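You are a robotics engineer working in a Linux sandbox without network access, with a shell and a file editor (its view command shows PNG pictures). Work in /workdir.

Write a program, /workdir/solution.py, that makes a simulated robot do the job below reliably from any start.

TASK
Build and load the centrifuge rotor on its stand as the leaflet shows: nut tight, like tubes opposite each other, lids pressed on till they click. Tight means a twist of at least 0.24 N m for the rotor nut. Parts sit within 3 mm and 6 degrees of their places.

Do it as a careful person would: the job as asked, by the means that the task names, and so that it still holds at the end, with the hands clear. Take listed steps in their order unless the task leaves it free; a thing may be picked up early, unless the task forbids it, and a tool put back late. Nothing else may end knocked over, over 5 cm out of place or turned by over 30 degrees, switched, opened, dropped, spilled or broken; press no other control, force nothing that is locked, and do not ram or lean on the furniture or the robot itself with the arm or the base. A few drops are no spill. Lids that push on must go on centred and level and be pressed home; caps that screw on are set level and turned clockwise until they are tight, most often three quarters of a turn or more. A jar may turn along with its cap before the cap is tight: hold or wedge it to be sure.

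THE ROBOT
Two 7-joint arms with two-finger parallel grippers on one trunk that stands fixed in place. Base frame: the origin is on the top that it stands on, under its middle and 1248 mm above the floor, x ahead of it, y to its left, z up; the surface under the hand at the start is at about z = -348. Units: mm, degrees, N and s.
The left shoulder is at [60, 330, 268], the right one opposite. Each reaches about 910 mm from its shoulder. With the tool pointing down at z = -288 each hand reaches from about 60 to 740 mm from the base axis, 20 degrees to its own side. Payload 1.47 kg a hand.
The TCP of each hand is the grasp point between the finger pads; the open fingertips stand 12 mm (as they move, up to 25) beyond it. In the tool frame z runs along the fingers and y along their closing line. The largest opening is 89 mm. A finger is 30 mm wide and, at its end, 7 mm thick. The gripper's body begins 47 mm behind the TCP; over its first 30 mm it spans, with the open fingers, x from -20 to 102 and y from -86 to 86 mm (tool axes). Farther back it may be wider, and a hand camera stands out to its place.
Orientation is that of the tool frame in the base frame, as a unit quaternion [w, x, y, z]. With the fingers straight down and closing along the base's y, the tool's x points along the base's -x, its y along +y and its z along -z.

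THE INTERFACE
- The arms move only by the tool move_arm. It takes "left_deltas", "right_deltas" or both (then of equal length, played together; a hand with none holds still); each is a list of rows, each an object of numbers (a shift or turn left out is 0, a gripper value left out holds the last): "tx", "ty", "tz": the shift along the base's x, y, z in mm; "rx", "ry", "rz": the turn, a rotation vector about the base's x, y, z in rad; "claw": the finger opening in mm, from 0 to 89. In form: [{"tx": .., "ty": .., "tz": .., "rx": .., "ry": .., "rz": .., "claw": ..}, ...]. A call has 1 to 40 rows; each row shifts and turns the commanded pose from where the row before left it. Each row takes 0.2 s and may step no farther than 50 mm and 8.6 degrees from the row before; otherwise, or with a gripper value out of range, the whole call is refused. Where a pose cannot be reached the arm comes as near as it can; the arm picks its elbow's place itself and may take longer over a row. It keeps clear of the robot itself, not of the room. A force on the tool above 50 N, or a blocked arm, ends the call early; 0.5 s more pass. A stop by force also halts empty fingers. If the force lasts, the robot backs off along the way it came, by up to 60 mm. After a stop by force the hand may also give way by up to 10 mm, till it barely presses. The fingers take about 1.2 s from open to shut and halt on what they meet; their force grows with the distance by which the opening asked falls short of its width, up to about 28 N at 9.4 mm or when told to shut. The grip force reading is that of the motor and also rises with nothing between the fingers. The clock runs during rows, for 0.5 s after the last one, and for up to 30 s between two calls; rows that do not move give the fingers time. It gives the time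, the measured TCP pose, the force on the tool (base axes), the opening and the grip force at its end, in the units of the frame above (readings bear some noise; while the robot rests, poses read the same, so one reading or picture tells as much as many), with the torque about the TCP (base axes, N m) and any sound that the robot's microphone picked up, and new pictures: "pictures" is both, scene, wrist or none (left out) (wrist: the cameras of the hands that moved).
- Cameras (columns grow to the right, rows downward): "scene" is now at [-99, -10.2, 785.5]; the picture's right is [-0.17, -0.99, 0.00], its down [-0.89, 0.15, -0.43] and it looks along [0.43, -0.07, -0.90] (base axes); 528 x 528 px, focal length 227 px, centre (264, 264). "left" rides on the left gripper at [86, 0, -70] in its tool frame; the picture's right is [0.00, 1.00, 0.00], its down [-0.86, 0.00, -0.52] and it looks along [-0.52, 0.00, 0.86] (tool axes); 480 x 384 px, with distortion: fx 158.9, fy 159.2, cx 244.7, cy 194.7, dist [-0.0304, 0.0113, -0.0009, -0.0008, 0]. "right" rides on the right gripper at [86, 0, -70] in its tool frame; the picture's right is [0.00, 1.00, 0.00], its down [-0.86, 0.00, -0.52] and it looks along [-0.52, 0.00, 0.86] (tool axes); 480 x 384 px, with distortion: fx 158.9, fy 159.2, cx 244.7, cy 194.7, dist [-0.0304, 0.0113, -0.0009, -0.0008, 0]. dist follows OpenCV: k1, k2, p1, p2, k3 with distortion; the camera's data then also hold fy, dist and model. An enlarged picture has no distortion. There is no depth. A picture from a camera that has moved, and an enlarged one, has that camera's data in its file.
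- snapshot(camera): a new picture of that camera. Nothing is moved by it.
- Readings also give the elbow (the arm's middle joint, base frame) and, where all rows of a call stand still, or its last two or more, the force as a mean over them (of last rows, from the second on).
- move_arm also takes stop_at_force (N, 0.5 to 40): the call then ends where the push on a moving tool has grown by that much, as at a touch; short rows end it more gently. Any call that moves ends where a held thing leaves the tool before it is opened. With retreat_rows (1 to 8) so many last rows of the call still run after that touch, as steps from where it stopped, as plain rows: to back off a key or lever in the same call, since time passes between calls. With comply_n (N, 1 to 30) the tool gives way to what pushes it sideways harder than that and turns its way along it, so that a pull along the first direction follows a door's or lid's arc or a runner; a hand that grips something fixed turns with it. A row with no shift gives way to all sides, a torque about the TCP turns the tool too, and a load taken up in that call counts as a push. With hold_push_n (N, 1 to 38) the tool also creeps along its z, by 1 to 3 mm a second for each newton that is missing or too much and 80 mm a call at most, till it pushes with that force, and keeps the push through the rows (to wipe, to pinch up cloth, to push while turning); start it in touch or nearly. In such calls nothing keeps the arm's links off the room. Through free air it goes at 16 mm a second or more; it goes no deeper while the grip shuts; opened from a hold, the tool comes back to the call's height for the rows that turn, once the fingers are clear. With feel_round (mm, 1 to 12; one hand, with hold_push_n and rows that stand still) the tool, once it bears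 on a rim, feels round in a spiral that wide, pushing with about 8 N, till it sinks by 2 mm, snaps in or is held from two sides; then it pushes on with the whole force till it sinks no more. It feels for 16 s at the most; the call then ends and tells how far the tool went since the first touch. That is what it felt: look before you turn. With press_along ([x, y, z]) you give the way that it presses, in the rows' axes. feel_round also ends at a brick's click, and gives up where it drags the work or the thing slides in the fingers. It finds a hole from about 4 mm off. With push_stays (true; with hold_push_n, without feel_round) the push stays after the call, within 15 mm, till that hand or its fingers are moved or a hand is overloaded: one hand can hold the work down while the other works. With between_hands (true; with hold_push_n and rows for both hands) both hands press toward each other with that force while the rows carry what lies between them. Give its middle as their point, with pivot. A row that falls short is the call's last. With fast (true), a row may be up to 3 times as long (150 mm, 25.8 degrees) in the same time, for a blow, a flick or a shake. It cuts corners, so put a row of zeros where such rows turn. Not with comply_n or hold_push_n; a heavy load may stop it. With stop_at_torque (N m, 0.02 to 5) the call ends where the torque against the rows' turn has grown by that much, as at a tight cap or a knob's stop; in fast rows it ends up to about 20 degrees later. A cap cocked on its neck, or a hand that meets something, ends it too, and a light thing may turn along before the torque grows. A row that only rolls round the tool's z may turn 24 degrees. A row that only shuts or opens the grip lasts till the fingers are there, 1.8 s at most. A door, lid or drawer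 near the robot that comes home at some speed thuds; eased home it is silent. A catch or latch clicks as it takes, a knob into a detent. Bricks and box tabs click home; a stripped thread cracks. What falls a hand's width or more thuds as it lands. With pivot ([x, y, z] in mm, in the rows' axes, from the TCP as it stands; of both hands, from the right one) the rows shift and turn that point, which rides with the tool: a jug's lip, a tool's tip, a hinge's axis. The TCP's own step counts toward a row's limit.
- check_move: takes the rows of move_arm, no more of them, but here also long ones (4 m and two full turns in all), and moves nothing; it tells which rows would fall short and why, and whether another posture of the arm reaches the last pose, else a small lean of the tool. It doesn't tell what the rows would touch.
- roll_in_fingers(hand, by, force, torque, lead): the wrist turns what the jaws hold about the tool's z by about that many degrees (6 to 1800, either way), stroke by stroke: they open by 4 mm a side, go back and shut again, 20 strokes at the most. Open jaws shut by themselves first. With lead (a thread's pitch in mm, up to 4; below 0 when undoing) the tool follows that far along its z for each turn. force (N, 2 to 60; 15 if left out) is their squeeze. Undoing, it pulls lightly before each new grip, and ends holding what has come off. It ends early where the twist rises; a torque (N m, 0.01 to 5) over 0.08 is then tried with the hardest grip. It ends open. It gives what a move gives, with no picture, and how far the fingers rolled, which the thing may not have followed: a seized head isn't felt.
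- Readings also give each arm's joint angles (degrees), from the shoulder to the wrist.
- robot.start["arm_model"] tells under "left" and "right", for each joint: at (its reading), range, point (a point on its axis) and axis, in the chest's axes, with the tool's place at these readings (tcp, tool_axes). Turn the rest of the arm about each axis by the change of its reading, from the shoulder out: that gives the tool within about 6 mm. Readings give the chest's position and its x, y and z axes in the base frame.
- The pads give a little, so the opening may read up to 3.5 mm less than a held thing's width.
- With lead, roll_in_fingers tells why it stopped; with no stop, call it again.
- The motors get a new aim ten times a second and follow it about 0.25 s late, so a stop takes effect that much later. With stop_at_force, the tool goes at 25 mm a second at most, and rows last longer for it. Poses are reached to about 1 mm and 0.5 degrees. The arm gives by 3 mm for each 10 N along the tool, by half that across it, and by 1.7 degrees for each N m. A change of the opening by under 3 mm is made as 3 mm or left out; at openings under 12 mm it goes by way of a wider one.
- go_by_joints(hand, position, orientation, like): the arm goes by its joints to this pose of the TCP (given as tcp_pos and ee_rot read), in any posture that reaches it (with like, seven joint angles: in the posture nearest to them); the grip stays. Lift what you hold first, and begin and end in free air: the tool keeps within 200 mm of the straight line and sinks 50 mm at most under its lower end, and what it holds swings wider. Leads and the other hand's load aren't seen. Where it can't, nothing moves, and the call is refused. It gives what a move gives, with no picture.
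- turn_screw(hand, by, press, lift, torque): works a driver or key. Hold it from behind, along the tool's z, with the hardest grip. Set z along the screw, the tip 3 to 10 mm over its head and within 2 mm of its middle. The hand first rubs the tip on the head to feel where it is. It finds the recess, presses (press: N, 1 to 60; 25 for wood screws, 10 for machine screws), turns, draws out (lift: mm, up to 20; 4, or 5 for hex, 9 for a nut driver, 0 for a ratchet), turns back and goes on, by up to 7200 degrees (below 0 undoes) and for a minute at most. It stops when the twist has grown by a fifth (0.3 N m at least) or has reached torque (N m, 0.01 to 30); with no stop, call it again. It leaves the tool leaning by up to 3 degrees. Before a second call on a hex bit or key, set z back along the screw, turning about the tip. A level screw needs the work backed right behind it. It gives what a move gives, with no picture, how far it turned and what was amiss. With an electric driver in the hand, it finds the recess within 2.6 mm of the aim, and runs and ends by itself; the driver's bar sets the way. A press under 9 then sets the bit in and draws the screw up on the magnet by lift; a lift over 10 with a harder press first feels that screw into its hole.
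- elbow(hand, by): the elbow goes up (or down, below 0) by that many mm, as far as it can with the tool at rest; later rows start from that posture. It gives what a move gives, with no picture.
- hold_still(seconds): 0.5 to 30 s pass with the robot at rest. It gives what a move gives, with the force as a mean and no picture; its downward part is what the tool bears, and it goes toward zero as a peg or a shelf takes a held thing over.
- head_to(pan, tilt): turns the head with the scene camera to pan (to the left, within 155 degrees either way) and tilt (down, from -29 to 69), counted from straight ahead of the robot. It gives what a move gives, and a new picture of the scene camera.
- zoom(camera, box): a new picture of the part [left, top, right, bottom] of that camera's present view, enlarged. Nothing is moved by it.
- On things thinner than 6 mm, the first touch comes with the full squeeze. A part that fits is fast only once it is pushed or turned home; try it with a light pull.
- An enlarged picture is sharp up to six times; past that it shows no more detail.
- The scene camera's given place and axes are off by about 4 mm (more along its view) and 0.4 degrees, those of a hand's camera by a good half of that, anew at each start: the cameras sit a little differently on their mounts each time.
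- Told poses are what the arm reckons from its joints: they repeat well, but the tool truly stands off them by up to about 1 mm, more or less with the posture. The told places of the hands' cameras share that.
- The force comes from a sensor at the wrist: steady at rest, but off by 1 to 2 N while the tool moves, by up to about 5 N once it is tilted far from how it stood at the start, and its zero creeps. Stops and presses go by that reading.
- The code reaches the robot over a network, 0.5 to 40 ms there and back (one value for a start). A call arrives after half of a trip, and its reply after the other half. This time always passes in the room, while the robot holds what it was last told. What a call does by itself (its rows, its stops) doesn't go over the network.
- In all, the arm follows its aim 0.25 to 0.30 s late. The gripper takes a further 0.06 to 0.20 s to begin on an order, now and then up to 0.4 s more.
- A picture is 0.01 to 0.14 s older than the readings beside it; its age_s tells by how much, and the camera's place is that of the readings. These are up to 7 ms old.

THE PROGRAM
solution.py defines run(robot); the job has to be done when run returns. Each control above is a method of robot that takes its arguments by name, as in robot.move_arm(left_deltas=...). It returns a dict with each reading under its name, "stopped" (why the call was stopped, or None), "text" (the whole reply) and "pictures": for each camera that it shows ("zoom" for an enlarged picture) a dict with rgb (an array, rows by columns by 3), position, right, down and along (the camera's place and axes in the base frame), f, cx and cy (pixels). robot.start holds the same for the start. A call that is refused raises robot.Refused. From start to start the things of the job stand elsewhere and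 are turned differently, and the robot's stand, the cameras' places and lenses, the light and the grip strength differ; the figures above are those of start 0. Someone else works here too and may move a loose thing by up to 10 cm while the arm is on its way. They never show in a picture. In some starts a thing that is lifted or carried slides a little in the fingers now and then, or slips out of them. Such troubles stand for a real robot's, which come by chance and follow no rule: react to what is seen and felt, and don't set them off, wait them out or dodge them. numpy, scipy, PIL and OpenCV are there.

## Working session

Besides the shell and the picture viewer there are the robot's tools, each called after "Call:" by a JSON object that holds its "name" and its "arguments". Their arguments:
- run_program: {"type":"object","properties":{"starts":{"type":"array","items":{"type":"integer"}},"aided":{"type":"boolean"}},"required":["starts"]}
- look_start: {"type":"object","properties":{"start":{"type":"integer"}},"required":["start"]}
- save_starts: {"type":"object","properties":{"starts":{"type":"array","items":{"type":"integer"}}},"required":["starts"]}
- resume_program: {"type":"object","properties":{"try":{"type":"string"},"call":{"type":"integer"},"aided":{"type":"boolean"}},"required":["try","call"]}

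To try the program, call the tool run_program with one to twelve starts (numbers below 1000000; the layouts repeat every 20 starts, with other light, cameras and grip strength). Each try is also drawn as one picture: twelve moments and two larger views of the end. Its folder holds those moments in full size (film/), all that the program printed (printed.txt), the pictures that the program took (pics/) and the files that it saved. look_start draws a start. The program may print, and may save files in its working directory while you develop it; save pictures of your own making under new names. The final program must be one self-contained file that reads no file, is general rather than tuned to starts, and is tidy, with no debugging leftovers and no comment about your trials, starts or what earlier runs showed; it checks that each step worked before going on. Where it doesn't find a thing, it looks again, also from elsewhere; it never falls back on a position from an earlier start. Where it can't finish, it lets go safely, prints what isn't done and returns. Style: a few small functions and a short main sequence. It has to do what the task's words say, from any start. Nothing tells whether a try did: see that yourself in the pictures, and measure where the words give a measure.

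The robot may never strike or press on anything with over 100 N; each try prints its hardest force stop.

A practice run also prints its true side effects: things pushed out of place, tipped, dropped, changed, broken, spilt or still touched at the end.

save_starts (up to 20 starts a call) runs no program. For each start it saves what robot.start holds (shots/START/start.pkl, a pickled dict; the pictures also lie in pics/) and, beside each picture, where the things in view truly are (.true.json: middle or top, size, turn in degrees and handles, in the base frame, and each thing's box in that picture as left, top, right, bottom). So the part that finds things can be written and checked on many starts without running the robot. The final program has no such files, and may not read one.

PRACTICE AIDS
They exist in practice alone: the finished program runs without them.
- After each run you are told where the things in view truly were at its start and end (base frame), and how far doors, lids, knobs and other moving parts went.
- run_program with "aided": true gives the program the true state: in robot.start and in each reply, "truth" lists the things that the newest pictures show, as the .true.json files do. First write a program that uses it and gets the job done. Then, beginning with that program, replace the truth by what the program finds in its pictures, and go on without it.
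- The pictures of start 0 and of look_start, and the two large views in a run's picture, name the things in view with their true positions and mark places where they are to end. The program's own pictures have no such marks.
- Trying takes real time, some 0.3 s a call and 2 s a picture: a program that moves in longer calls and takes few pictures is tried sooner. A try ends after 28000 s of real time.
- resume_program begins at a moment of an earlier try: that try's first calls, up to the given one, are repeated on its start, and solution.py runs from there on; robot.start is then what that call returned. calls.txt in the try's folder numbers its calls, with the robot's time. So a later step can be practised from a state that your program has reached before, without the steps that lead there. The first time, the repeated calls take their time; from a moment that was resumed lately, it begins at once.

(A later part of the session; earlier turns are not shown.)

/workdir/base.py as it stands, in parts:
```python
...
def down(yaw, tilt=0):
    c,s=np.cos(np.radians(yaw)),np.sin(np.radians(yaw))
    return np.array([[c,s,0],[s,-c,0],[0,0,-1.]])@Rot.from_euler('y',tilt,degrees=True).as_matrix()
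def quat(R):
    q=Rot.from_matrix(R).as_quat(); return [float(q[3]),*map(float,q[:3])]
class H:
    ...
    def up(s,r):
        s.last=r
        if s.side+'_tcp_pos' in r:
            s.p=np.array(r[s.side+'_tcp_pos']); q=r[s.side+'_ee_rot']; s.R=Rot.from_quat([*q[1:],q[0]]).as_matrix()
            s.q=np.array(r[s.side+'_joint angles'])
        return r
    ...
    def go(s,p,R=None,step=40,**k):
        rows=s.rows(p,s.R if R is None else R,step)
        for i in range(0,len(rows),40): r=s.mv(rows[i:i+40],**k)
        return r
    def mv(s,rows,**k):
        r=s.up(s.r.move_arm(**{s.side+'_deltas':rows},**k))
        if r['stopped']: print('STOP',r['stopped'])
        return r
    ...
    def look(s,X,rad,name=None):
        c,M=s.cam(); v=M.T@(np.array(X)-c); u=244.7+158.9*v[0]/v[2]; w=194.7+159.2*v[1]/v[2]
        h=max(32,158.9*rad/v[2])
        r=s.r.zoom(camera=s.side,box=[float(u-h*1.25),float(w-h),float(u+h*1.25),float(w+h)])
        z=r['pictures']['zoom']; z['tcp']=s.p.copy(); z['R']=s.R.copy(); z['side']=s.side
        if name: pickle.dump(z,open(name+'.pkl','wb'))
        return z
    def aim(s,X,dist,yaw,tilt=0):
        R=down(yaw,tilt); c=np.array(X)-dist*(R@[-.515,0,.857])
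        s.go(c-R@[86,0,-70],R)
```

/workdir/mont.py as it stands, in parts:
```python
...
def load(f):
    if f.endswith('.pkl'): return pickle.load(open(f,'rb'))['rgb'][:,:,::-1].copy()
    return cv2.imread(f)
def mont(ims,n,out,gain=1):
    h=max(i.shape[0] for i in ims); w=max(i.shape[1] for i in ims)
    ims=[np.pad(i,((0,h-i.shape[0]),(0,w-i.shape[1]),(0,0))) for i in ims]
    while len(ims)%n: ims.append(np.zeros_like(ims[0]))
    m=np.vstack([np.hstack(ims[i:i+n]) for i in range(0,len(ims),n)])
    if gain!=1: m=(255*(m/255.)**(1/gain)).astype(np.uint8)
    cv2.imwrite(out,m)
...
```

View /workdir/view/a.png

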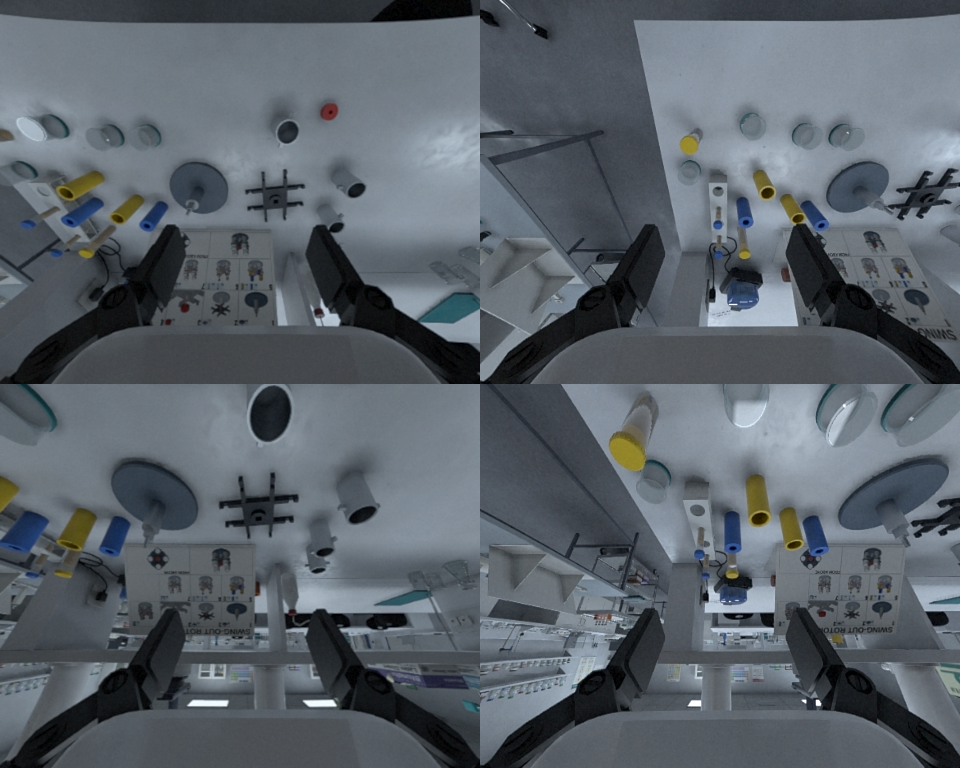

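View /workdir/view/b.png

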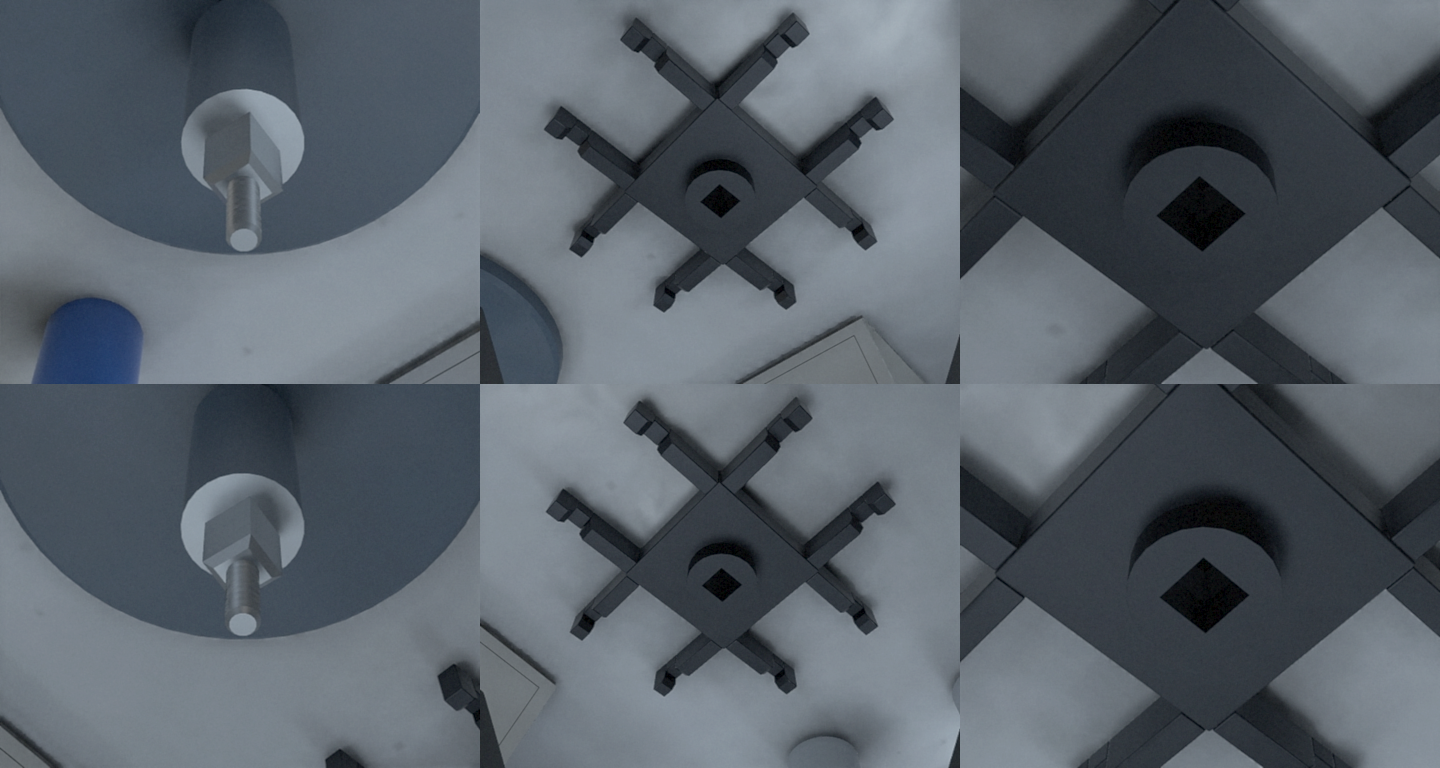

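View /workdir/view/c.png

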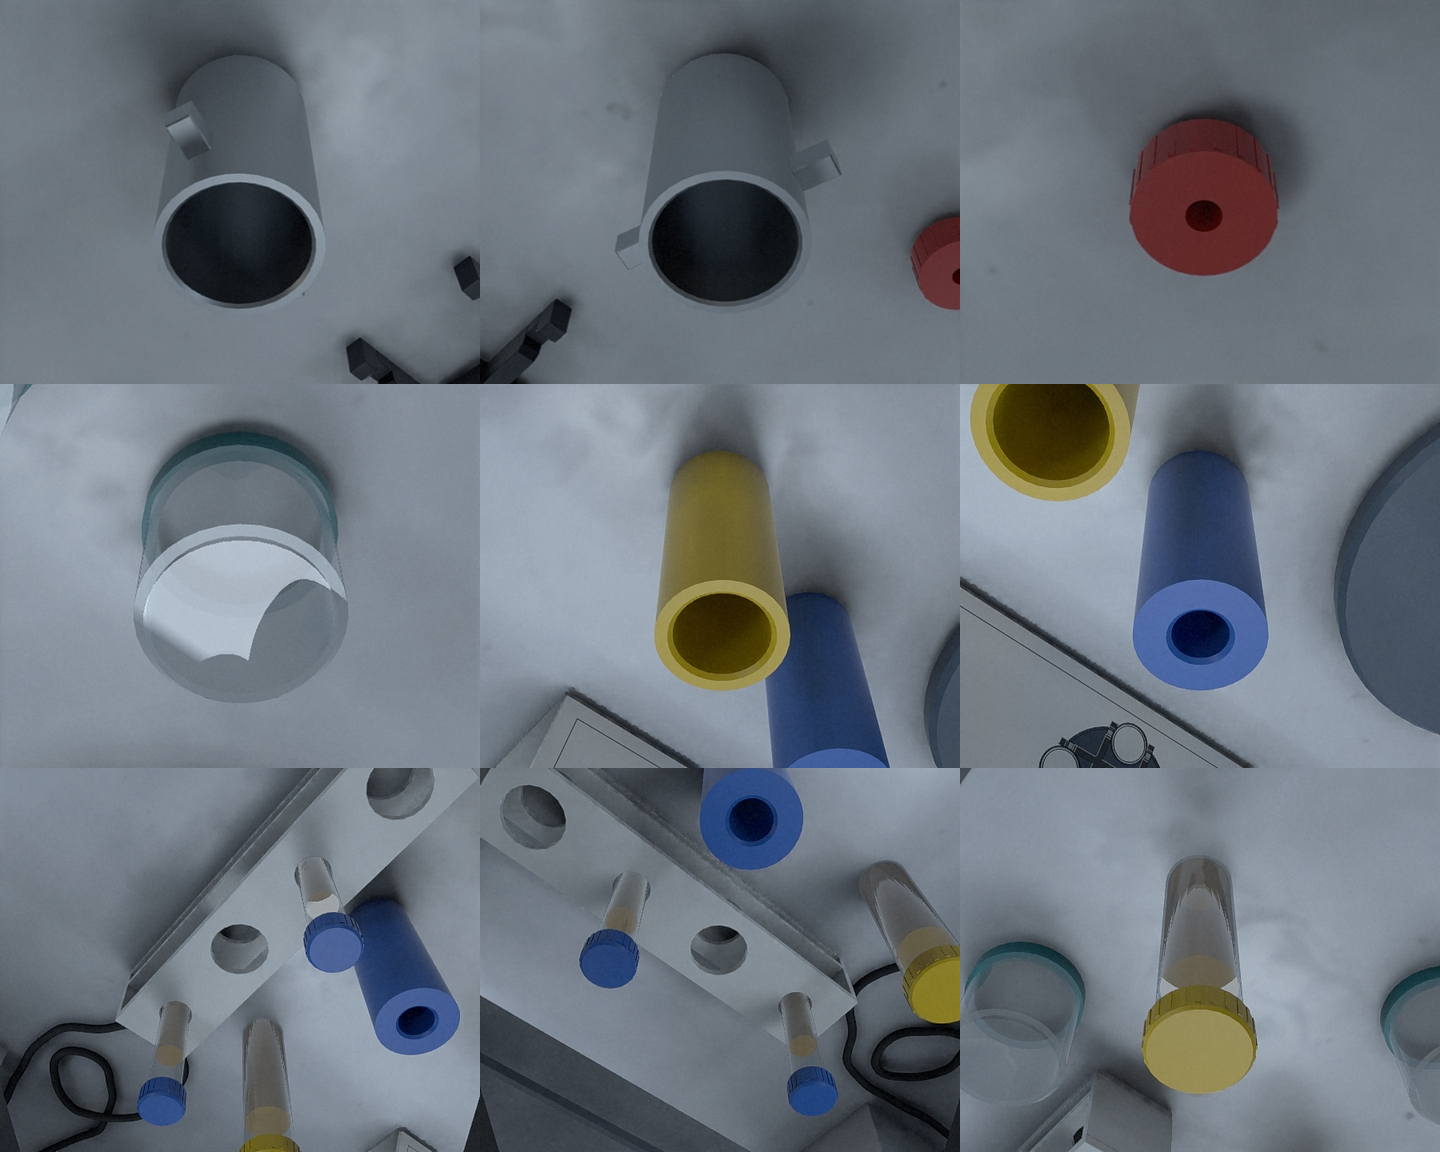

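```bash
cd /workdir; cat > meas.py <<'E'
import numpy as np, cv2, pickle
def proj(z,X):
    d=np.asarray(X,float)-z['position']; w=d@z['along']
    return np.stack([z['cx']+z['f']*(d@z['right'])/w, z['cy']+z['f']*(d@z['down'])/w],-1)
def rect(z,o,u,v,half,sc,grid=10,gam=1.6):
    n=int(2*half*sc); a=(np.arange(n)-n/2)/sc
    X=np.array(o,float)+a[None,:,None]*np.array(u)+(-a)[:,None,None]*np.array(v)
    p=proj(z,X).astype(np.float32)
    im=cv2.remap(z['rgb'],p[...,0],p[...,1],cv2.INTER_CUBIC)[:,:,::-1]
    im=(255*(im/255.)**(1/gam)).astype(np.uint8).copy()
    ov=im.copy()
    for g in np.arange(-(half//grid)*grid,half+.01,grid):
        k=int(round(n/2+g*sc)); cv2.line(ov,(k,0),(k,n),(0,255,255),1); cv2.line(ov,(0,k),(n,k),(0,255,255),1)
        cv2.putText(im,f'{g:.0f}',(k+2,10),0,.35,(0,0,255)); cv2.putText(im,f'{-g:.0f}',(0,k-2),0,.35,(0,0,255))
    return cv2.addWeighted(im,.85,ov,.15,0)
def ax(yaw):
    c,s=np.cos(np.radians(yaw)),np.sin(np.radians(yaw)); return np.array([c,s,0]),np.array([-s,c,0])
E
cat base.py > solution.py; cat >> solution.py <<'E'
def run(robot):
    R=H(robot,'right'); L=H(robot,'left')
    r=R.go([560,-191,50],down(100))
    r=R.go([560,-191,0],down(0))
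    r=L.go([560,339,50],down(-100)); 
    r=L.go([560,339,0],down(0))
    for nm,X,d,rad,yaw,tilt in [('s_top',[415,-56,-240],220,30,-6,31),('s_side',[415,-56,-255],220,45,-6,-30),('y_top',[387,-281,-330],330,100,7,31),
        ('y_top2',[387+65,-281+8,-330],220,45,7,31),('y_top3',[387,-281,-330],220,45,7,31),('y_side',[387+65,-281+8,-330],230,40,97,-10),
        ('b_top',[588,-275,-270],220,40,-12,31),('b_side',[588,-275,-295],230,55,-12,-30),('b_side2',[588,-275,-295],230,55,78,-30),('n_top',[621,-382,-330],200,25,0,31)]:
        R.go([*R.p[:2],-50]); R.aim(X,d,yaw,tilt); print(nm,R.p,R.q); R.look(X,rad,nm)
    R.go([500,-300,0],down(0))
    for nm,X,d,rad,yaw,tilt in [('l_top',[566,48,-321],220,35,0,31),('l_side',[566,48,-321],220,40,0,-25),('w_top',[453,238,-252],180,25,0,31),('sl_top',[364,282,-252],180,25,0,31),('wt_side',[567,405,-290],230,70,0,-30),('st_side',[376,355,-290],260,70,50,-30)]:
        L.go([*L.p[:2],-50]);L.aim(X,d,yaw,tilt); print(nm,L.p,L.q); L.look(X,rad,nm)
    L.go([*L.p[:2],0]); L.go([500,339,0],down(0))
    r=L.mv([{'claw':0}]*8,pictures='wrist'); print(r['text'])
    r=L.mv([{'claw':40}]*8,pictures='wrist'); L.look(L.p,40,'f40')
E
```

```text
(no output)
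```

Call:
{"name": "run_program", "arguments": {"starts": [0]}}

```text
start 0: the program ran to its end; ended at 90 s after 58 calls; force stops 0; side effects: none; picture: runs/006_start0/film.png
truly, at the start (base frame, mm): rotor stand middle [415.0, -56.0, -284.0], turned 84.0 degrees; rotor yoke middle [387.0, -281.0, -334.0], turned 97.0 degrees; rotor bucket middle [459.0, -458.0, -304.0], turned -177.0 degrees; wide bore adapter middle [453.0, 238.0, -300.0], turned -165.0 degrees; wide culture tube middle [256.0, 280.0, -290.0], turned -38.0 degrees; rotor bucket middle [340.0, -445.0, -304.0], turned 60.0 degrees; slim bore adapter middle [351.0, 75.0, -300.0], turned 170.0 degrees; slim culture tube middle [376.0, 355.0, -283.0], turned 90.0 degrees; rotor bucket middle [588.0, -275.0, -304.0], turned 78.0 degrees; wide bore adapter middle [376.0, 146.0, -300.0], turned -7.0 degrees; wide culture tube middle [567.0, 405.0, -290.0], turned 161.0 degrees; rotor bucket middle [241.0, -471.0, -304.0], turned -164.0 degrees; slim bore adapter middle [364.0, 282.0, -300.0], turned -20.0 degrees; slim culture tube middle [264.0, 355.0, -283.0], turned 90.0 degrees; rotor nut middle [621.0, -382.0, -338.0], turned -141.0 degrees; bucket lid middle [566.0, 48.0, -321.0], turned -149.0 degrees
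truly, at the end (base frame, mm): rotor stand middle [415.0, -56.0, -284.0], turned 84.0 degrees; rotor yoke middle [387.0, -281.0, -334.0], turned 97.0 degrees; rotor bucket middle [459.0, -458.0, -304.0], turned -177.0 degrees; wide bore adapter middle [453.0, 238.0, -300.0], turned -165.0 degrees; wide culture tube middle [256.0, 280.0, -290.0], turned -38.0 degrees; rotor bucket middle [340.0, -445.0, -304.0], turned 60.0 degrees; slim bore adapter middle [351.0, 75.0, -300.0], turned 170.0 degrees; slim culture tube middle [376.0, 355.0, -283.0], turned 90.0 degrees; rotor bucket middle [588.0, -275.0, -304.0], turned 78.0 degrees; wide bore adapter middle [376.0, 146.0, -300.0], turned -7.0 degrees; wide culture tube middle [567.0, 405.0, -290.0], turned 161.0 degrees; rotor bucket middle [241.0, -471.0, -304.0], turned -164.0 degrees; slim bore adapter middle [364.0, 282.0, -300.0], turned -20.0 degrees; slim culture tube middle [264.0, 355.0, -283.0], turned 90.0 degrees; rotor nut middle [621.0, -382.0, -338.0], turned -141.0 degrees; bucket lid middle [566.0, 48.0, -321.0], turned -149.0 degrees
s_top [ 377.7  -51.9 -123.8] [ 98.6  61.2 -43.1 140.7 -18.7 -19.8 100.1]
s_side [ 497.1  -64.4 -165.5] [  6.9  72.6  24.5  77.4 -12.   60.6  35. ]
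y_top [ 349.6 -285.4 -104. ] [ 61.7  77.5 -37.  162.3 -12.4 -78.8  56.9]
y_top2 [ 415.4 -277.9 -215.2] [ 54.1  90.9 -32.2 136.6  -8.5 -68.4  58. ]
y_top3 [ 349.6 -285.7 -215.1] [ 57.8  94.6 -25.3 143.5   0.3 -76.5  57.3]
y_side [ 446.2 -220.1 -211.3] [ 61.5  91.5 -57.1  99.7 -90.5 -51.1  46.9]
b_top [ 551.  -267.3 -154.8] [ 56.7  78.9 -49.8 124.4 -34.1 -40.6  93.5]
b_side [ 659.1 -289.8 -177.2] [ -7.4  91.3  27.2  37.  -24.9  75.9  20.3]
b_side2 [ 608.6 -185.2 -200.1] [  8.2  83.1  25.5  61.4 -56.8  69.3 -25.7]
n_top [ 583.8 -381.5 -234.5] [ -43.6   78.6   30.    97.3 -155.1   20.5  111.1]
l_top [ 528.6   48.4 -205.9] [ 61.8  74.3 -22.9 109.9  11.4 -20.2  47.3]
l_side [ 622.4   47.8 -195. ] [24.1 96.7  1.3 25.9  5.2 71.6 21.8]
w_top [ 414.5  237.5 -174.9] [ 35.   68.   -9.1 144.3   9.3 -58.7  26.9]
sl_top [ 327.3  281.2 -176.1] [ 81.9  96.7 -30.5 153.9   0.7 -74.1  86. ]
wt_side [ 554.4  367.3 -151.9] [  12.8  102.2  -72.6   40.2 -100.7  -79.3  153.2]
st_side [ 449.6  444.  -181.4] [ -1.2 111.1 -74.5  49.  -85.6 -94.5 175.6]
time: 86.7
left_tcp_pos: [500.6, 338.8, 0.1]
left_ee_rot: [-0.001, 1.0, -0.001, -0.003]
left_ft_force: [-0.3, 0.3, 0.0]
left_mean force: [-0.2, 0.23, 0.05]
left_torque: [-0.05, -0.04, 0.01]
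left_width: 0.0
left_finger_force: 23.0
left_joint angles: [37.5, 59.0, -60.6, 103.4, -118.7, -58.2, 130.8]
left_elbow: [298.1, 205.0, 397.0]
right_tcp_pos: [500.9, -300.9, 0.8]
right_ee_rot: [0.0, 1.0, 0.0, 0.003]
right_ft_force: [-0.3, 0.3, -0.1]
right_mean force: [-0.28, 0.24, -0.11]
right_torque: [-0.04, -0.05, 0.0]
right_width: 88.7
right_finger_force: 0.1
right_joint angles: [-41.8, 28.3, 42.7, 132.7, -38.3, 31.2, 31.3]
right_elbow: [212.9, -419.0, 508.1]
left joints allow a turn about the tool's z of: [350.0, -50.0]
chest position: [-0.1, 0.0, 268.0]
chest axes: [[1.0, 0.0, 0.0], [0.0, 1.0, 0.0], [0.0, 0.0, 1.0]]
head pan, tilt: [-9.6, 64.5]
```

```bash
cd /workdir; python3 -c "
from meas import *; from mont import mont
L=lambda n:pickle.load(open(f'runs/006_start0/{n}.pkl','rb'))
Z=np.array([0,0,1.]); T=-348
u,v=ax(-6); u7,v7=ax(7); ub,vb=ax(-12)
ims=[rect(L('s_top'),[415,-56,T+100],u,v,25,10,5),
rect(L('s_side'),[415,-56,T+90],v,Z,50,5,10),
rect(L('y_top'),[387,-281,T+16],u7,v7,100,2.5,20,2.2),
rect(L('y_top2'),np.array([387,-281,T+16])+60*u7,u7,v7,41.7,6,10,2.2),
rect(L('y_top3'),[387,-281,T+28],u7,v7,41.7,6,10,2.2),
rect(L('y_side'),np.array([387,-281,T])+65*u7+36*v7,-u7,Z,31.25,8,5,2.2)]
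mont(ims,3,'view/a.png')
ims=[rect(L('b_top'),[588,-275,T+88],ub,vb,41.7,6,10),
rect(L('b_side'),[588,-275,T+50],vb,Z,50,5,10),
rect(L('b_side2'),np.array([588,-275,T+50])+0*vb,-ub,Z,50,5,10),
rect(L('l_side'),[566,48,T+30],[0,1,0],Z,41.7,6,10),
rect(L('w_top'),[453,238,T+96],[1,0,0],[0,1,0],25,10,5),
rect(L('sl_top'),[364,282,T+96],[1,0,0],[0,1,0],25,10,5)]
mont(ims,3,'view/b.png')
"
```

```text
(no output)
```

View /workdir/view/a.png

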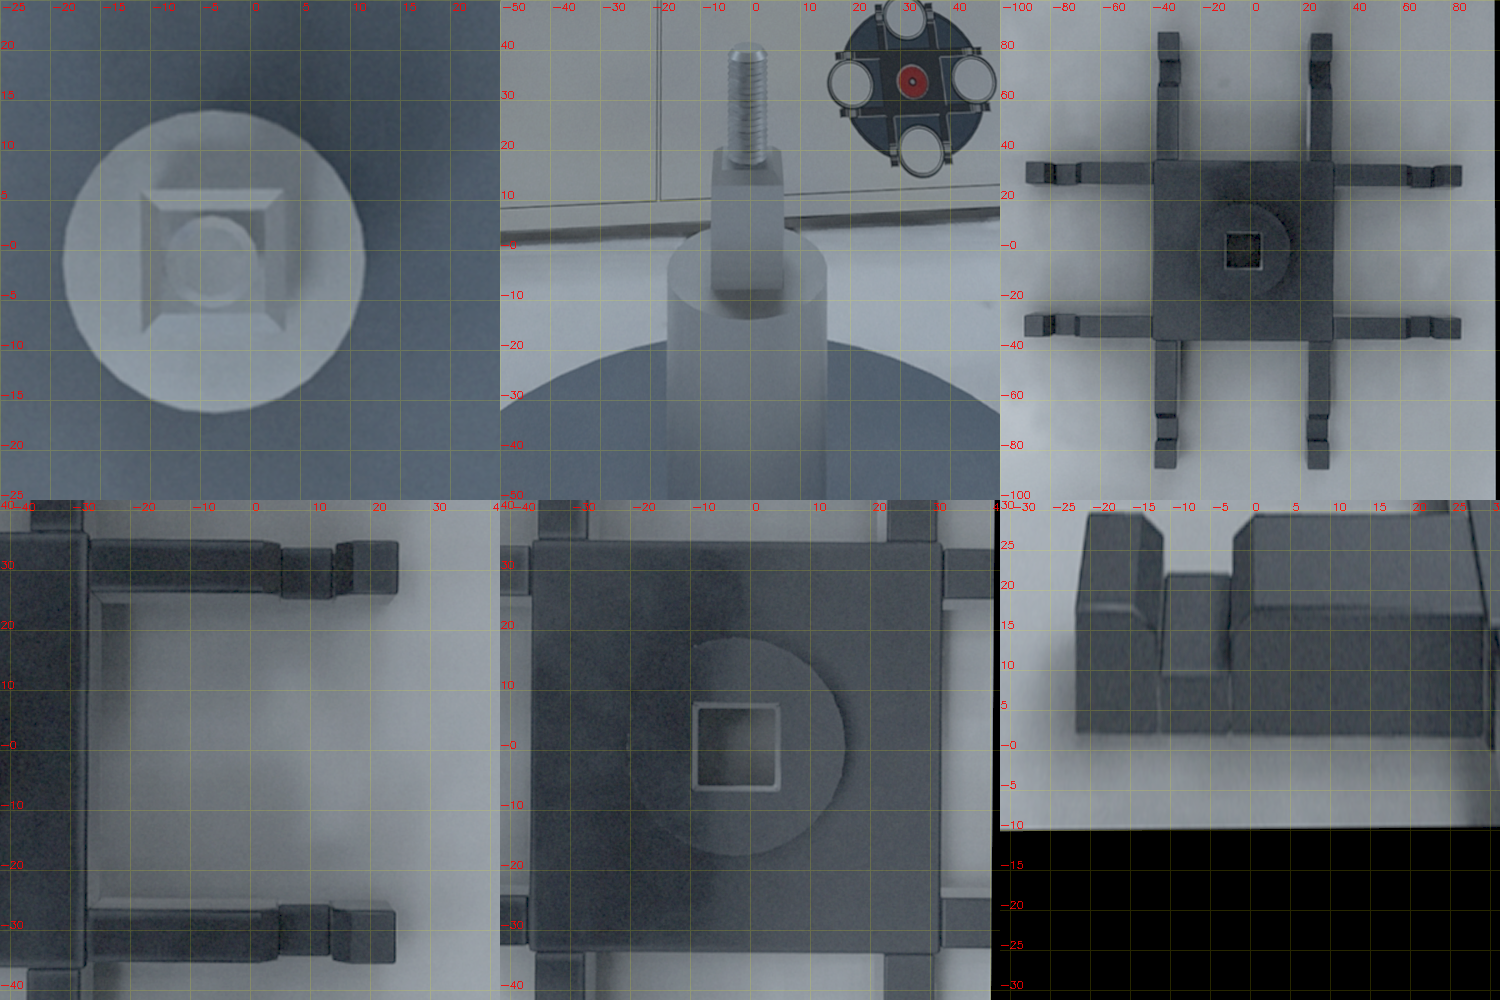

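View /workdir/view/b.png

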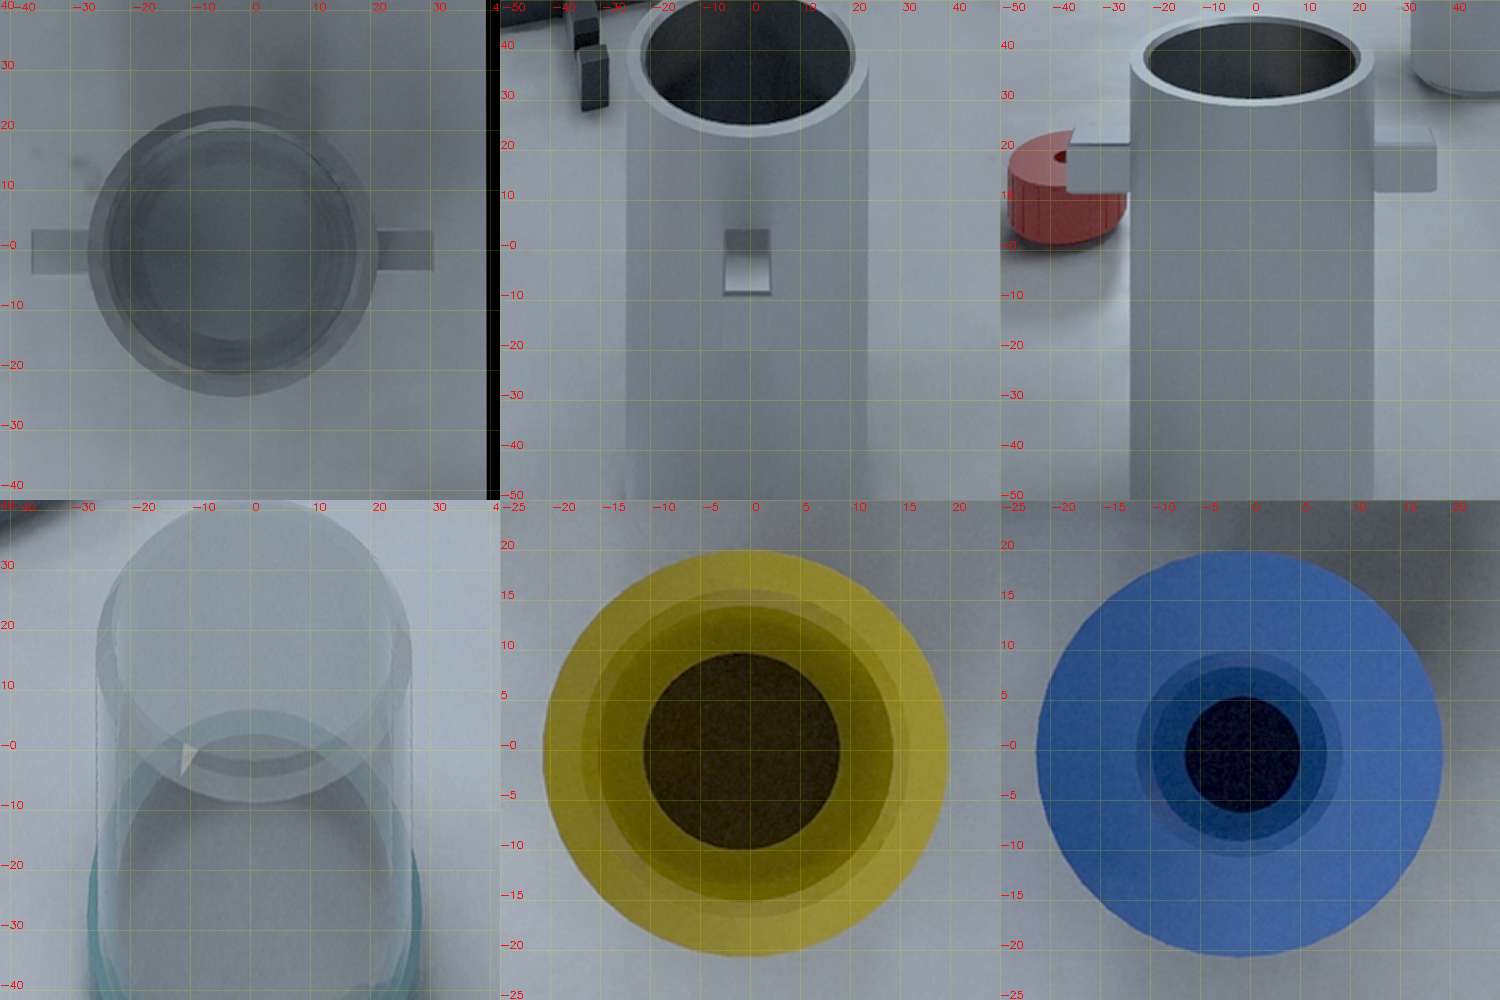

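```bash
cd /workdir
python3 -c "
from meas import *; from mont import mont
ims=[]
for s in range(20):
    d=pickle.load(open(f'shots/{s}/start.pkl','rb'))
    z=d['pictures']['scene']
    im=rect(z,[150,0,0] if s!=1 else [550,0,348],[0,-1,0],[1,0,0],400,.95,50,1.2)
    im=im[280:480]; cv2.putText(im,str(s),(40,30),0,.8,(0,255,255),2); ims.append(im)
mont(ims,2,'view/a.png')
"
```

```text
(no output)
```

View /workdir/view/a.png

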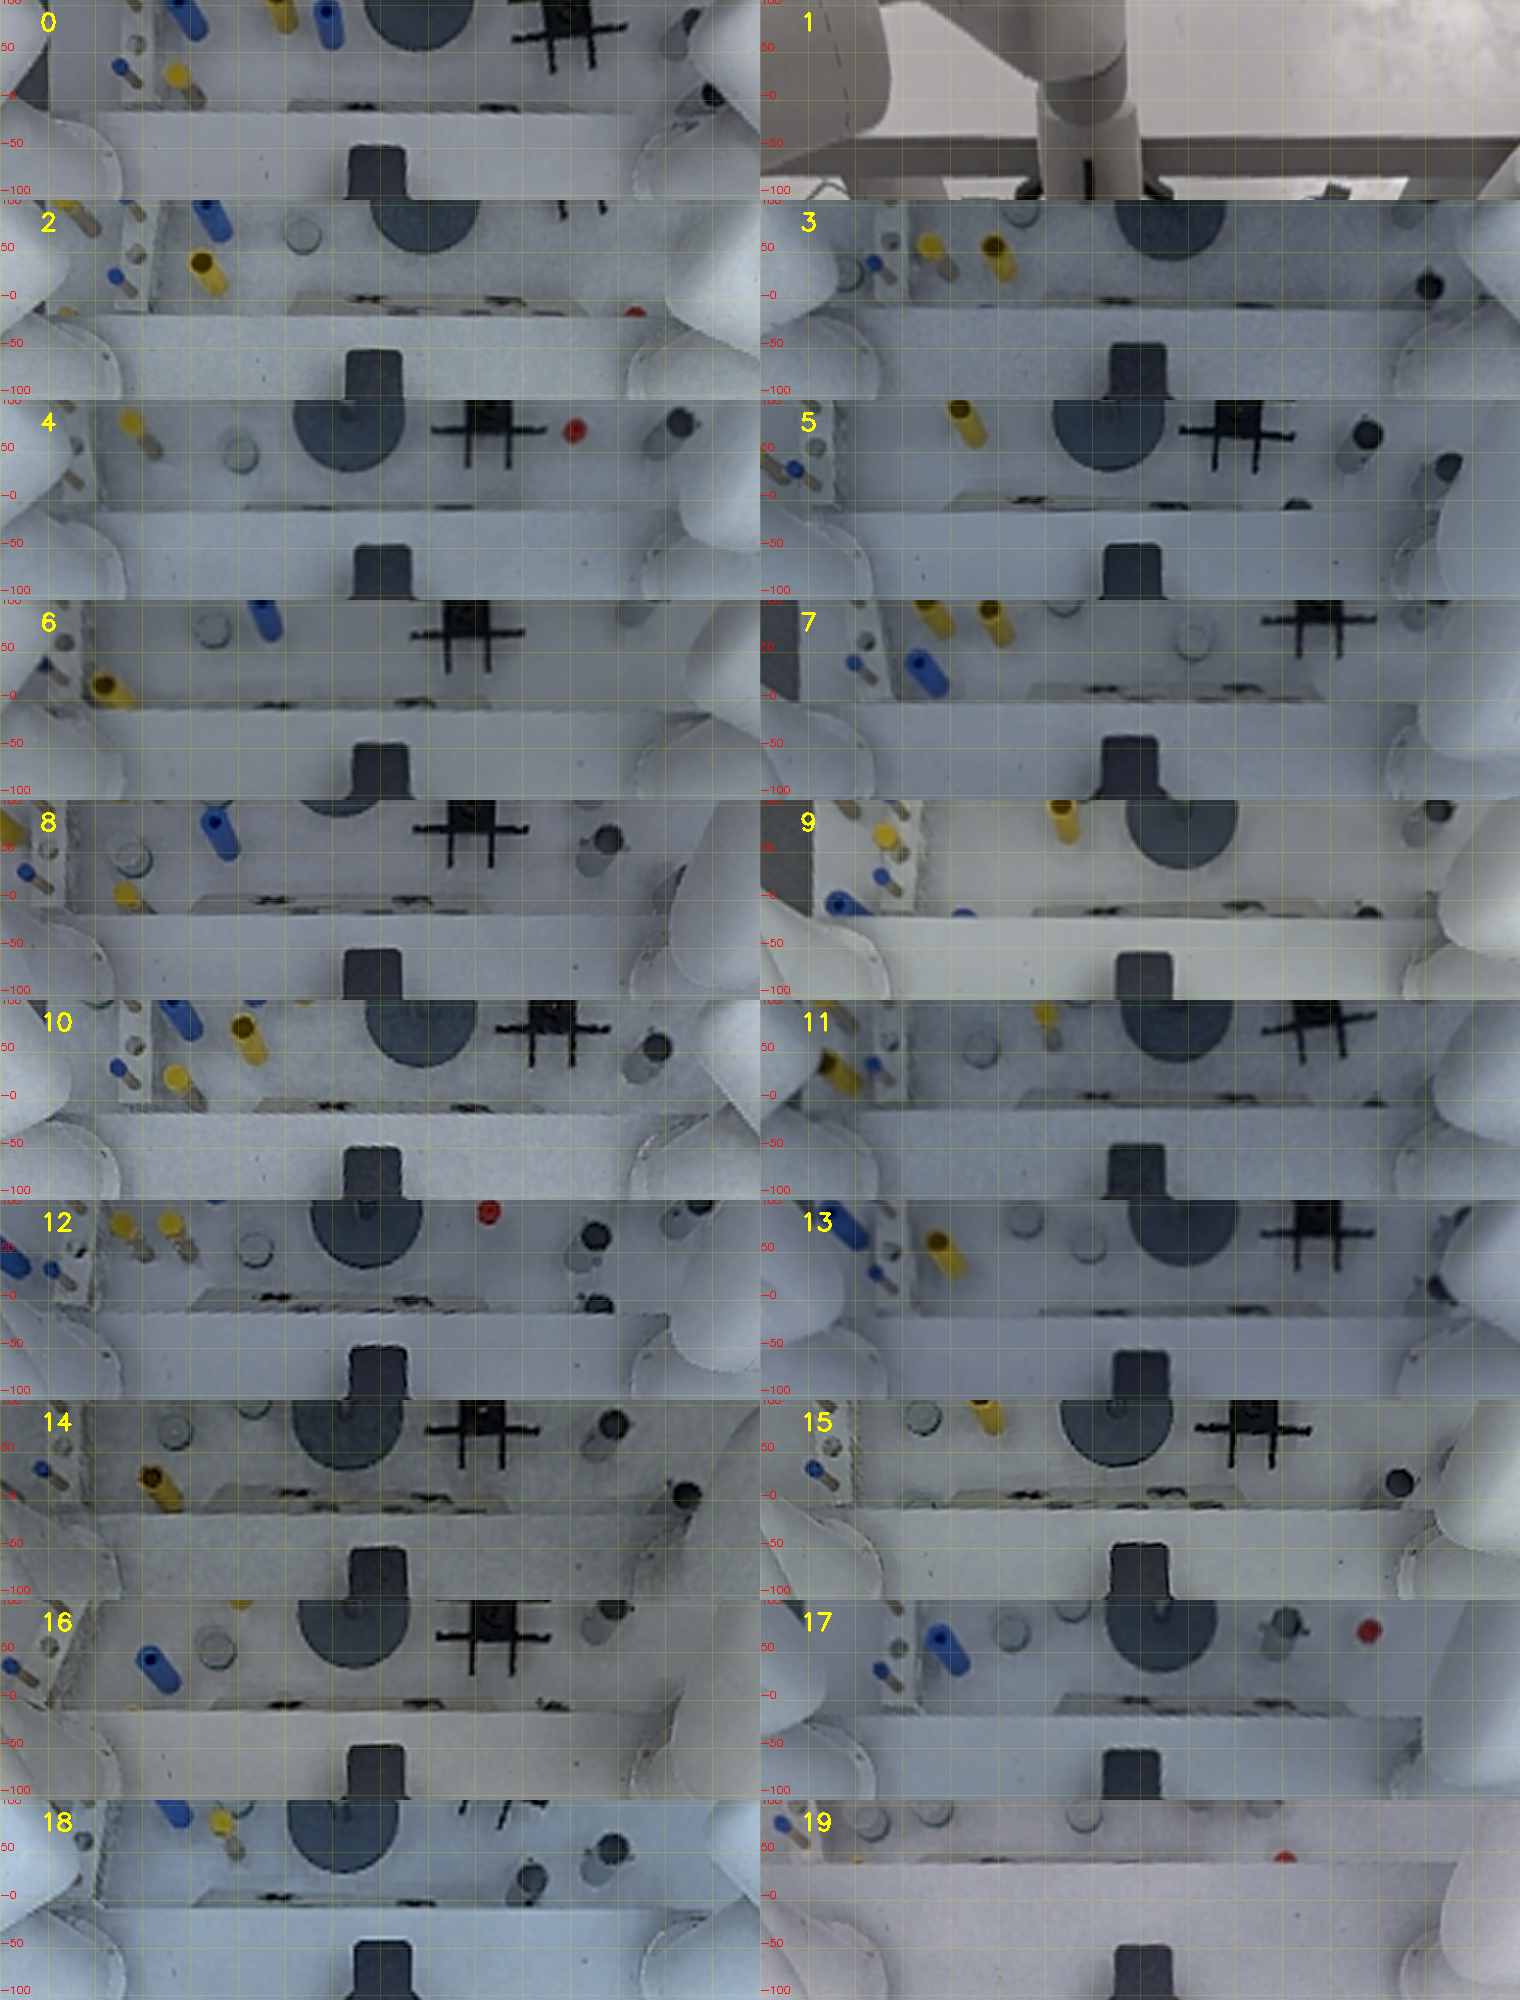

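```bash
cd /workdir
cat > kin.py <<'E'
def spin(axis, angles):
    k = np.cross(np.eye(3), axis)
    a = np.asarray(angles)[..., None, None]
    return np.eye(3) + np.sin(a) * k + (1 - np.cos(a)) * (k @ k)
class Chain:
    def __init__(s, start, side):
        m = start['arm_model'][side]
        chest, axes = np.array(start['chest position']), np.array(start['chest axes'])
        s.zero, s.range = np.radians(m['at']), np.radians(m['range'])
        s.point, s.axis = chest + np.array(m['point']) @ axes, np.array(m['axis']) @ axes
        s.axis /= np.linalg.norm(s.axis, axis=1)[:, None]
        s.tcp, s.tool = chest + np.array(m['tcp']) @ axes, (np.array(m['tool_axes']) @ axes).T
    def forward(s, q):
        R, t = np.tile(np.eye(3), (len(q), 1, 1)), np.zeros((len(q), 3))
        points, axes = [], []
        for i in range(7):
            points.append(R @ s.point[i] + t); axes.append(R @ s.axis[i])
            R = R @ spin(s.axis[i], q[:, i] - s.zero[i])
            t = points[-1] - R @ s.point[i]
        return R @ s.tcp + t, R @ s.tool, np.stack(points, 1), np.stack(axes, 1)
    def solve(s, p, R, q, steps=40):
        q = np.array(q, float)
        for _ in range(steps):
            tcp, tool, points, axes = s.forward(q)
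            miss = np.hstack([p - tcp, 300 * Rot.from_matrix(R @ tool.transpose(0, 2, 1)).as_rotvec()])
            if np.abs(miss).max() < 0.3: break
            J = np.concatenate([np.cross(axes, tcp[:, None] - points), 300 * axes], 2)
            dq = (J @ np.linalg.solve(J.transpose(0, 2, 1) @ J + 100 * np.eye(6), miss[..., None]))[..., 0]
            dq *= np.minimum(1, 0.4 / (np.abs(dq).max(1, keepdims=True) + 1e-9))
            q = np.clip(q + dq, s.range[:, 0] + 0.05, s.range[:, 1] - 0.05)
        return q, np.abs(miss).max(1) < 1
E
cat base.py kin.py > solution.py; cat >> solution.py <<'E'
def jgo(h,p,R,seed):
    c=Chain(h.r.start,h.side); q,ok=c.solve(np.array(p,float),R,np.radians([seed]))
    r=h.up(h.r.go_by_joints(hand=h.side,position=[float(x) for x in p],orientation=quat(R),like=[float(x) for x in np.degrees(q[0])]))
    print('J',ok,np.degrees(q[0]).round(1),h.q,h.p,r['time'],r['stopped'])
    return c,r
def run(robot):
    R=H(robot,'right'); L=H(robot,'left')
    c,r=jgo(L,[500,200,-50],down(0),[0,30,0,110,0,40,0]); print(r['text'])
    jgo(R,[500,-250,0],down(-90),[0,30,0,110,0,40,90])
    L.mv([{'claw':45}]*5)
    R.aim([500,200,10],330,-90,-59); print(R.p,R.q); R.look([500,200,10],110,'side')
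    R.look([480,200,140],170,'side_w')
    L.go(L.p,down(90)); R.look([500,200,10],110,'front45')
    L.mv([{'claw':89}]*5); R.look([500,200,10],110,'front89')
    L.mv([{'claw':20}]*7); R.look([500,200,10],110,'front20'); print(L.p,L.q)
    jgo(R,[450,-400,-50],down(-90),[0,30,0,110,0,40,90])
    R.aim([230,-200,-200],330,-90,-35); R.look([200,-200,-200],220,'leaf')
    jgo(R,[500,-300,0],down(0),[0,30,0,110,0,40,0])
    for seed in ([0,30,0,110,0,40,0],[0,40,0,130,80,0,-80],[0,40,0,130,160,10,-160]):
        c,r=jgo(L,[330,330,-50],down(0),seed)
        q=np.radians([L.q])
        for k in range(1,21): q,ok=c.solve(L.p+[0,0,-7*k],L.R,q)
        print(robot.check_move(left_deltas=[{'tz':-140}])['text'])
        L.go(L.p+[0,0,-140]); print('pred',np.degrees(q[0]).round(1),'got',L.q,L.p)
        L.go(L.p+[0,0,140]); print(L.q)
    for k in range(6):
        L.mv([{'tz':-0.3}]); print(L.p)
E
```

```text
(no output)
```

Call:
{"name": "run_program", "arguments": {"starts": [0], "aided": true}}

```text
start 0: the program ran to its end; ended at 52 s after 34 calls; force stops 0; side effects: none; picture: runs/007_start0/film.png
truly, at the start (base frame, mm): rotor stand middle [415.0, -56.0, -284.0], turned 84.0 degrees; rotor yoke middle [387.0, -281.0, -334.0], turned 97.0 degrees; rotor bucket middle [459.0, -458.0, -304.0], turned -177.0 degrees; wide bore adapter middle [453.0, 238.0, -300.0], turned -165.0 degrees; wide culture tube middle [256.0, 280.0, -290.0], turned -38.0 degrees; rotor bucket middle [340.0, -445.0, -304.0], turned 60.0 degrees; slim bore adapter middle [351.0, 75.0, -300.0], turned 170.0 degrees; slim culture tube middle [376.0, 355.0, -283.0], turned 90.0 degrees; rotor bucket middle [588.0, -275.0, -304.0], turned 78.0 degrees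; wide bore adapter middle [376.0, 146.0, -300.0], turned -7.0 degrees; wide culture tube middle [567.0, 405.0, -290.0], turned 161.0 degrees; rotor bucket middle [241.0, -471.0, -304.0], turned -164.0 degrees; slim bore adapter middle [364.0, 282.0, -300.0], turned -20.0 degrees; slim culture tube middle [264.0, 355.0, -283.0], turned 90.0 degrees; rotor nut middle [621.0, -382.0, -338.0], turned -141.0 degrees; bucket lid middle [566.0, 48.0, -321.0], turned -149.0 degrees
truly, at the end (base frame, mm): rotor stand middle [415.0, -56.0, -284.0], turned 84.0 degrees; rotor yoke middle [387.0, -281.0, -334.0], turned 97.0 degrees; rotor bucket middle [459.0, -458.0, -304.0], turned -177.0 degrees; wide bore adapter middle [453.0, 238.0, -300.0], turned -165.0 degrees; wide culture tube middle [256.0, 280.0, -290.0], turned -38.0 degrees; rotor bucket middle [340.0, -445.0, -304.0], turned 60.0 degrees; slim bore adapter middle [351.0, 75.0, -300.0], turned 170.0 degrees; slim culture tube middle [376.0, 355.0, -283.0], turned 90.0 degrees; rotor bucket middle [588.0, -275.0, -304.0], turned 78.0 degrees; wide bore adapter middle [376.0, 146.0, -300.0], turned -7.0 degrees; wide culture tube middle [567.0, 405.0, -290.0], turned 161.0 degrees; rotor bucket middle [241.0, -471.0, -304.0], turned -164.0 degrees; slim bore adapter middle [364.0, 282.0, -300.0], turned -20.0 degrees; slim culture tube middle [264.0, 355.0, -283.0], turned 90.0 degrees; rotor nut middle [621.0, -382.0, -338.0], turned -141.0 degrees; bucket lid middle [566.0, 48.0, -321.0], turned -149.0 degrees
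-2.2  19.7  18.1] [ 15.5  30.8   0.9 129.4  -1.6  20.1  17.6] [500.1 199.9 -50.2] 4.3 None
time: 4.3
left_tcp_pos: [500.1, 199.9, -50.2]
left_ee_rot: [-0.002, 1.0, -0.001, -0.002]
left_ft_force: [0.0, 0.2, 0.2]
left_torque: [-0.03, 0.0, -0.01]
left_width: 88.7
left_finger_force: 0.0
left_joint angles: [15.5, 30.8, 0.9, 129.4, -1.6, 20.1, 17.6]
left_elbow: [248.1, 277.1, 493.1]
right_tcp_pos: [559.4, -191.5, 120.0]
right_ee_rot: [0.001, 0.0, 1.0, 0.0]
right_ft_force: [0.0, 0.0, 0.1]
right_torque: [0.0, -0.01, -0.01]
right_width: 88.7
right_finger_force: 0.0
right_joint angles: [-44.4, 37.8, 69.1, 112.2, -41.5, 59.9, -136.3]
right_elbow: [232.9, -430.9, 488.1]
chest position: [-0.1, 0.0, 268.0]
chest axes: [[1.0, 0.0, 0.0], [0.0, 1.0, 0.0], [0.0, 0.0, 1.0]]
head pan, tilt: [-9.6, 64.5]
J [ True] [  8.7  21.1   1.5 133.5  -1.3  25.5 101.2] [  9.   21.    1.2 133.4  -0.7  25.7 100.8] [ 5.005e+02 -2.503e+02  3.000e-01] 9.7 None
[498.9 -25.   46. ] [-25.7  41.2  48.1 124.2  69.8  30.1  37. ]
[500.4 200.  -50.1] [ 35.4  32.2 -16.3 128.9  23.7  21.3  89.6]
J [ True] [ -9.1  24.4  -0.8 142.8   1.5  12.8  78.7] [ -8.1  24.3  -1.5 142.8   3.5  13.   77.1] [ 450.2 -399.3  -49.7] 25.9 None
J [ True] [  3.3  20.2   0.6 134.9  -0.5  24.9   4.2] [  3.1  20.2   0.7 134.9  -0.8  24.9   4.3] [ 4.999e+02 -2.999e+02  2.000e-01] 31.6 None
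J [ True] [ -0.   13.8   0.  167.    0.   -0.7  -0. ] [-1.70e+00  1.39e+01  1.00e-01  1.67e+02 -5.30e+00 -1.00e+00  3.60e+00] [329.3 329.9 -50.3] 34.1 None
every row is in reach
pred [  1.3  53.6  -2.  151.3  -4.  -25.1   3.7] got [-1.000e-01  5.360e+01 -3.000e-01  1.512e+02 -9.000e-01 -2.480e+01
  7.000e-01] [ 329.8  330.1 -190.6]
[ -0.9  13.8   0.4 167.1  -1.2  -0.9   0.7]
J [ True] [ 27.2  16.1 -12.9 162.   58.    4.2 -43.2] [ 24.   15.9 -10.2 162.4  55.8   3.4 -41.6] [330.3 330.1 -50.2] 38.8 None
every row is in reach
pred [-25.5  61.6  29.6 145.3  50.4 -34.3 -55.4] got [-22.7  60.1  27.  146.2  46.9 -32.5 -50.7] [ 330.3  329.9 -190.4]
[ 24.8  15.6 -10.9 162.7  54.9   3.4 -40.5]
J [ True] [  -6.6   26.9   11.7  138.5  160.6  -15.9 -157.5] [  -9.1   27.    16.1  139.3  153.1  -16.4 -148.7] [329.9 330.2 -49.5] 44.7 None
every row is in reach
pred [   8.8   53.2   -1.   128.3  152.2    1.5 -143.8] got [  10.8   53.3   -1.7  129.   146.9    2.5 -137.1] [ 329.8  330.5 -190.7]
[ -13.8   27.2   23.2  141.2  141.7  -17.1 -135.8]
[329.6 330.2 -49.9]
[330.5 330.2 -51.1]
[330.4 330.2 -51. ]
[330.4 330.2 -51. ]
[330.4 330.2 -51. ]
[330.5 330.1 -52.1]
```

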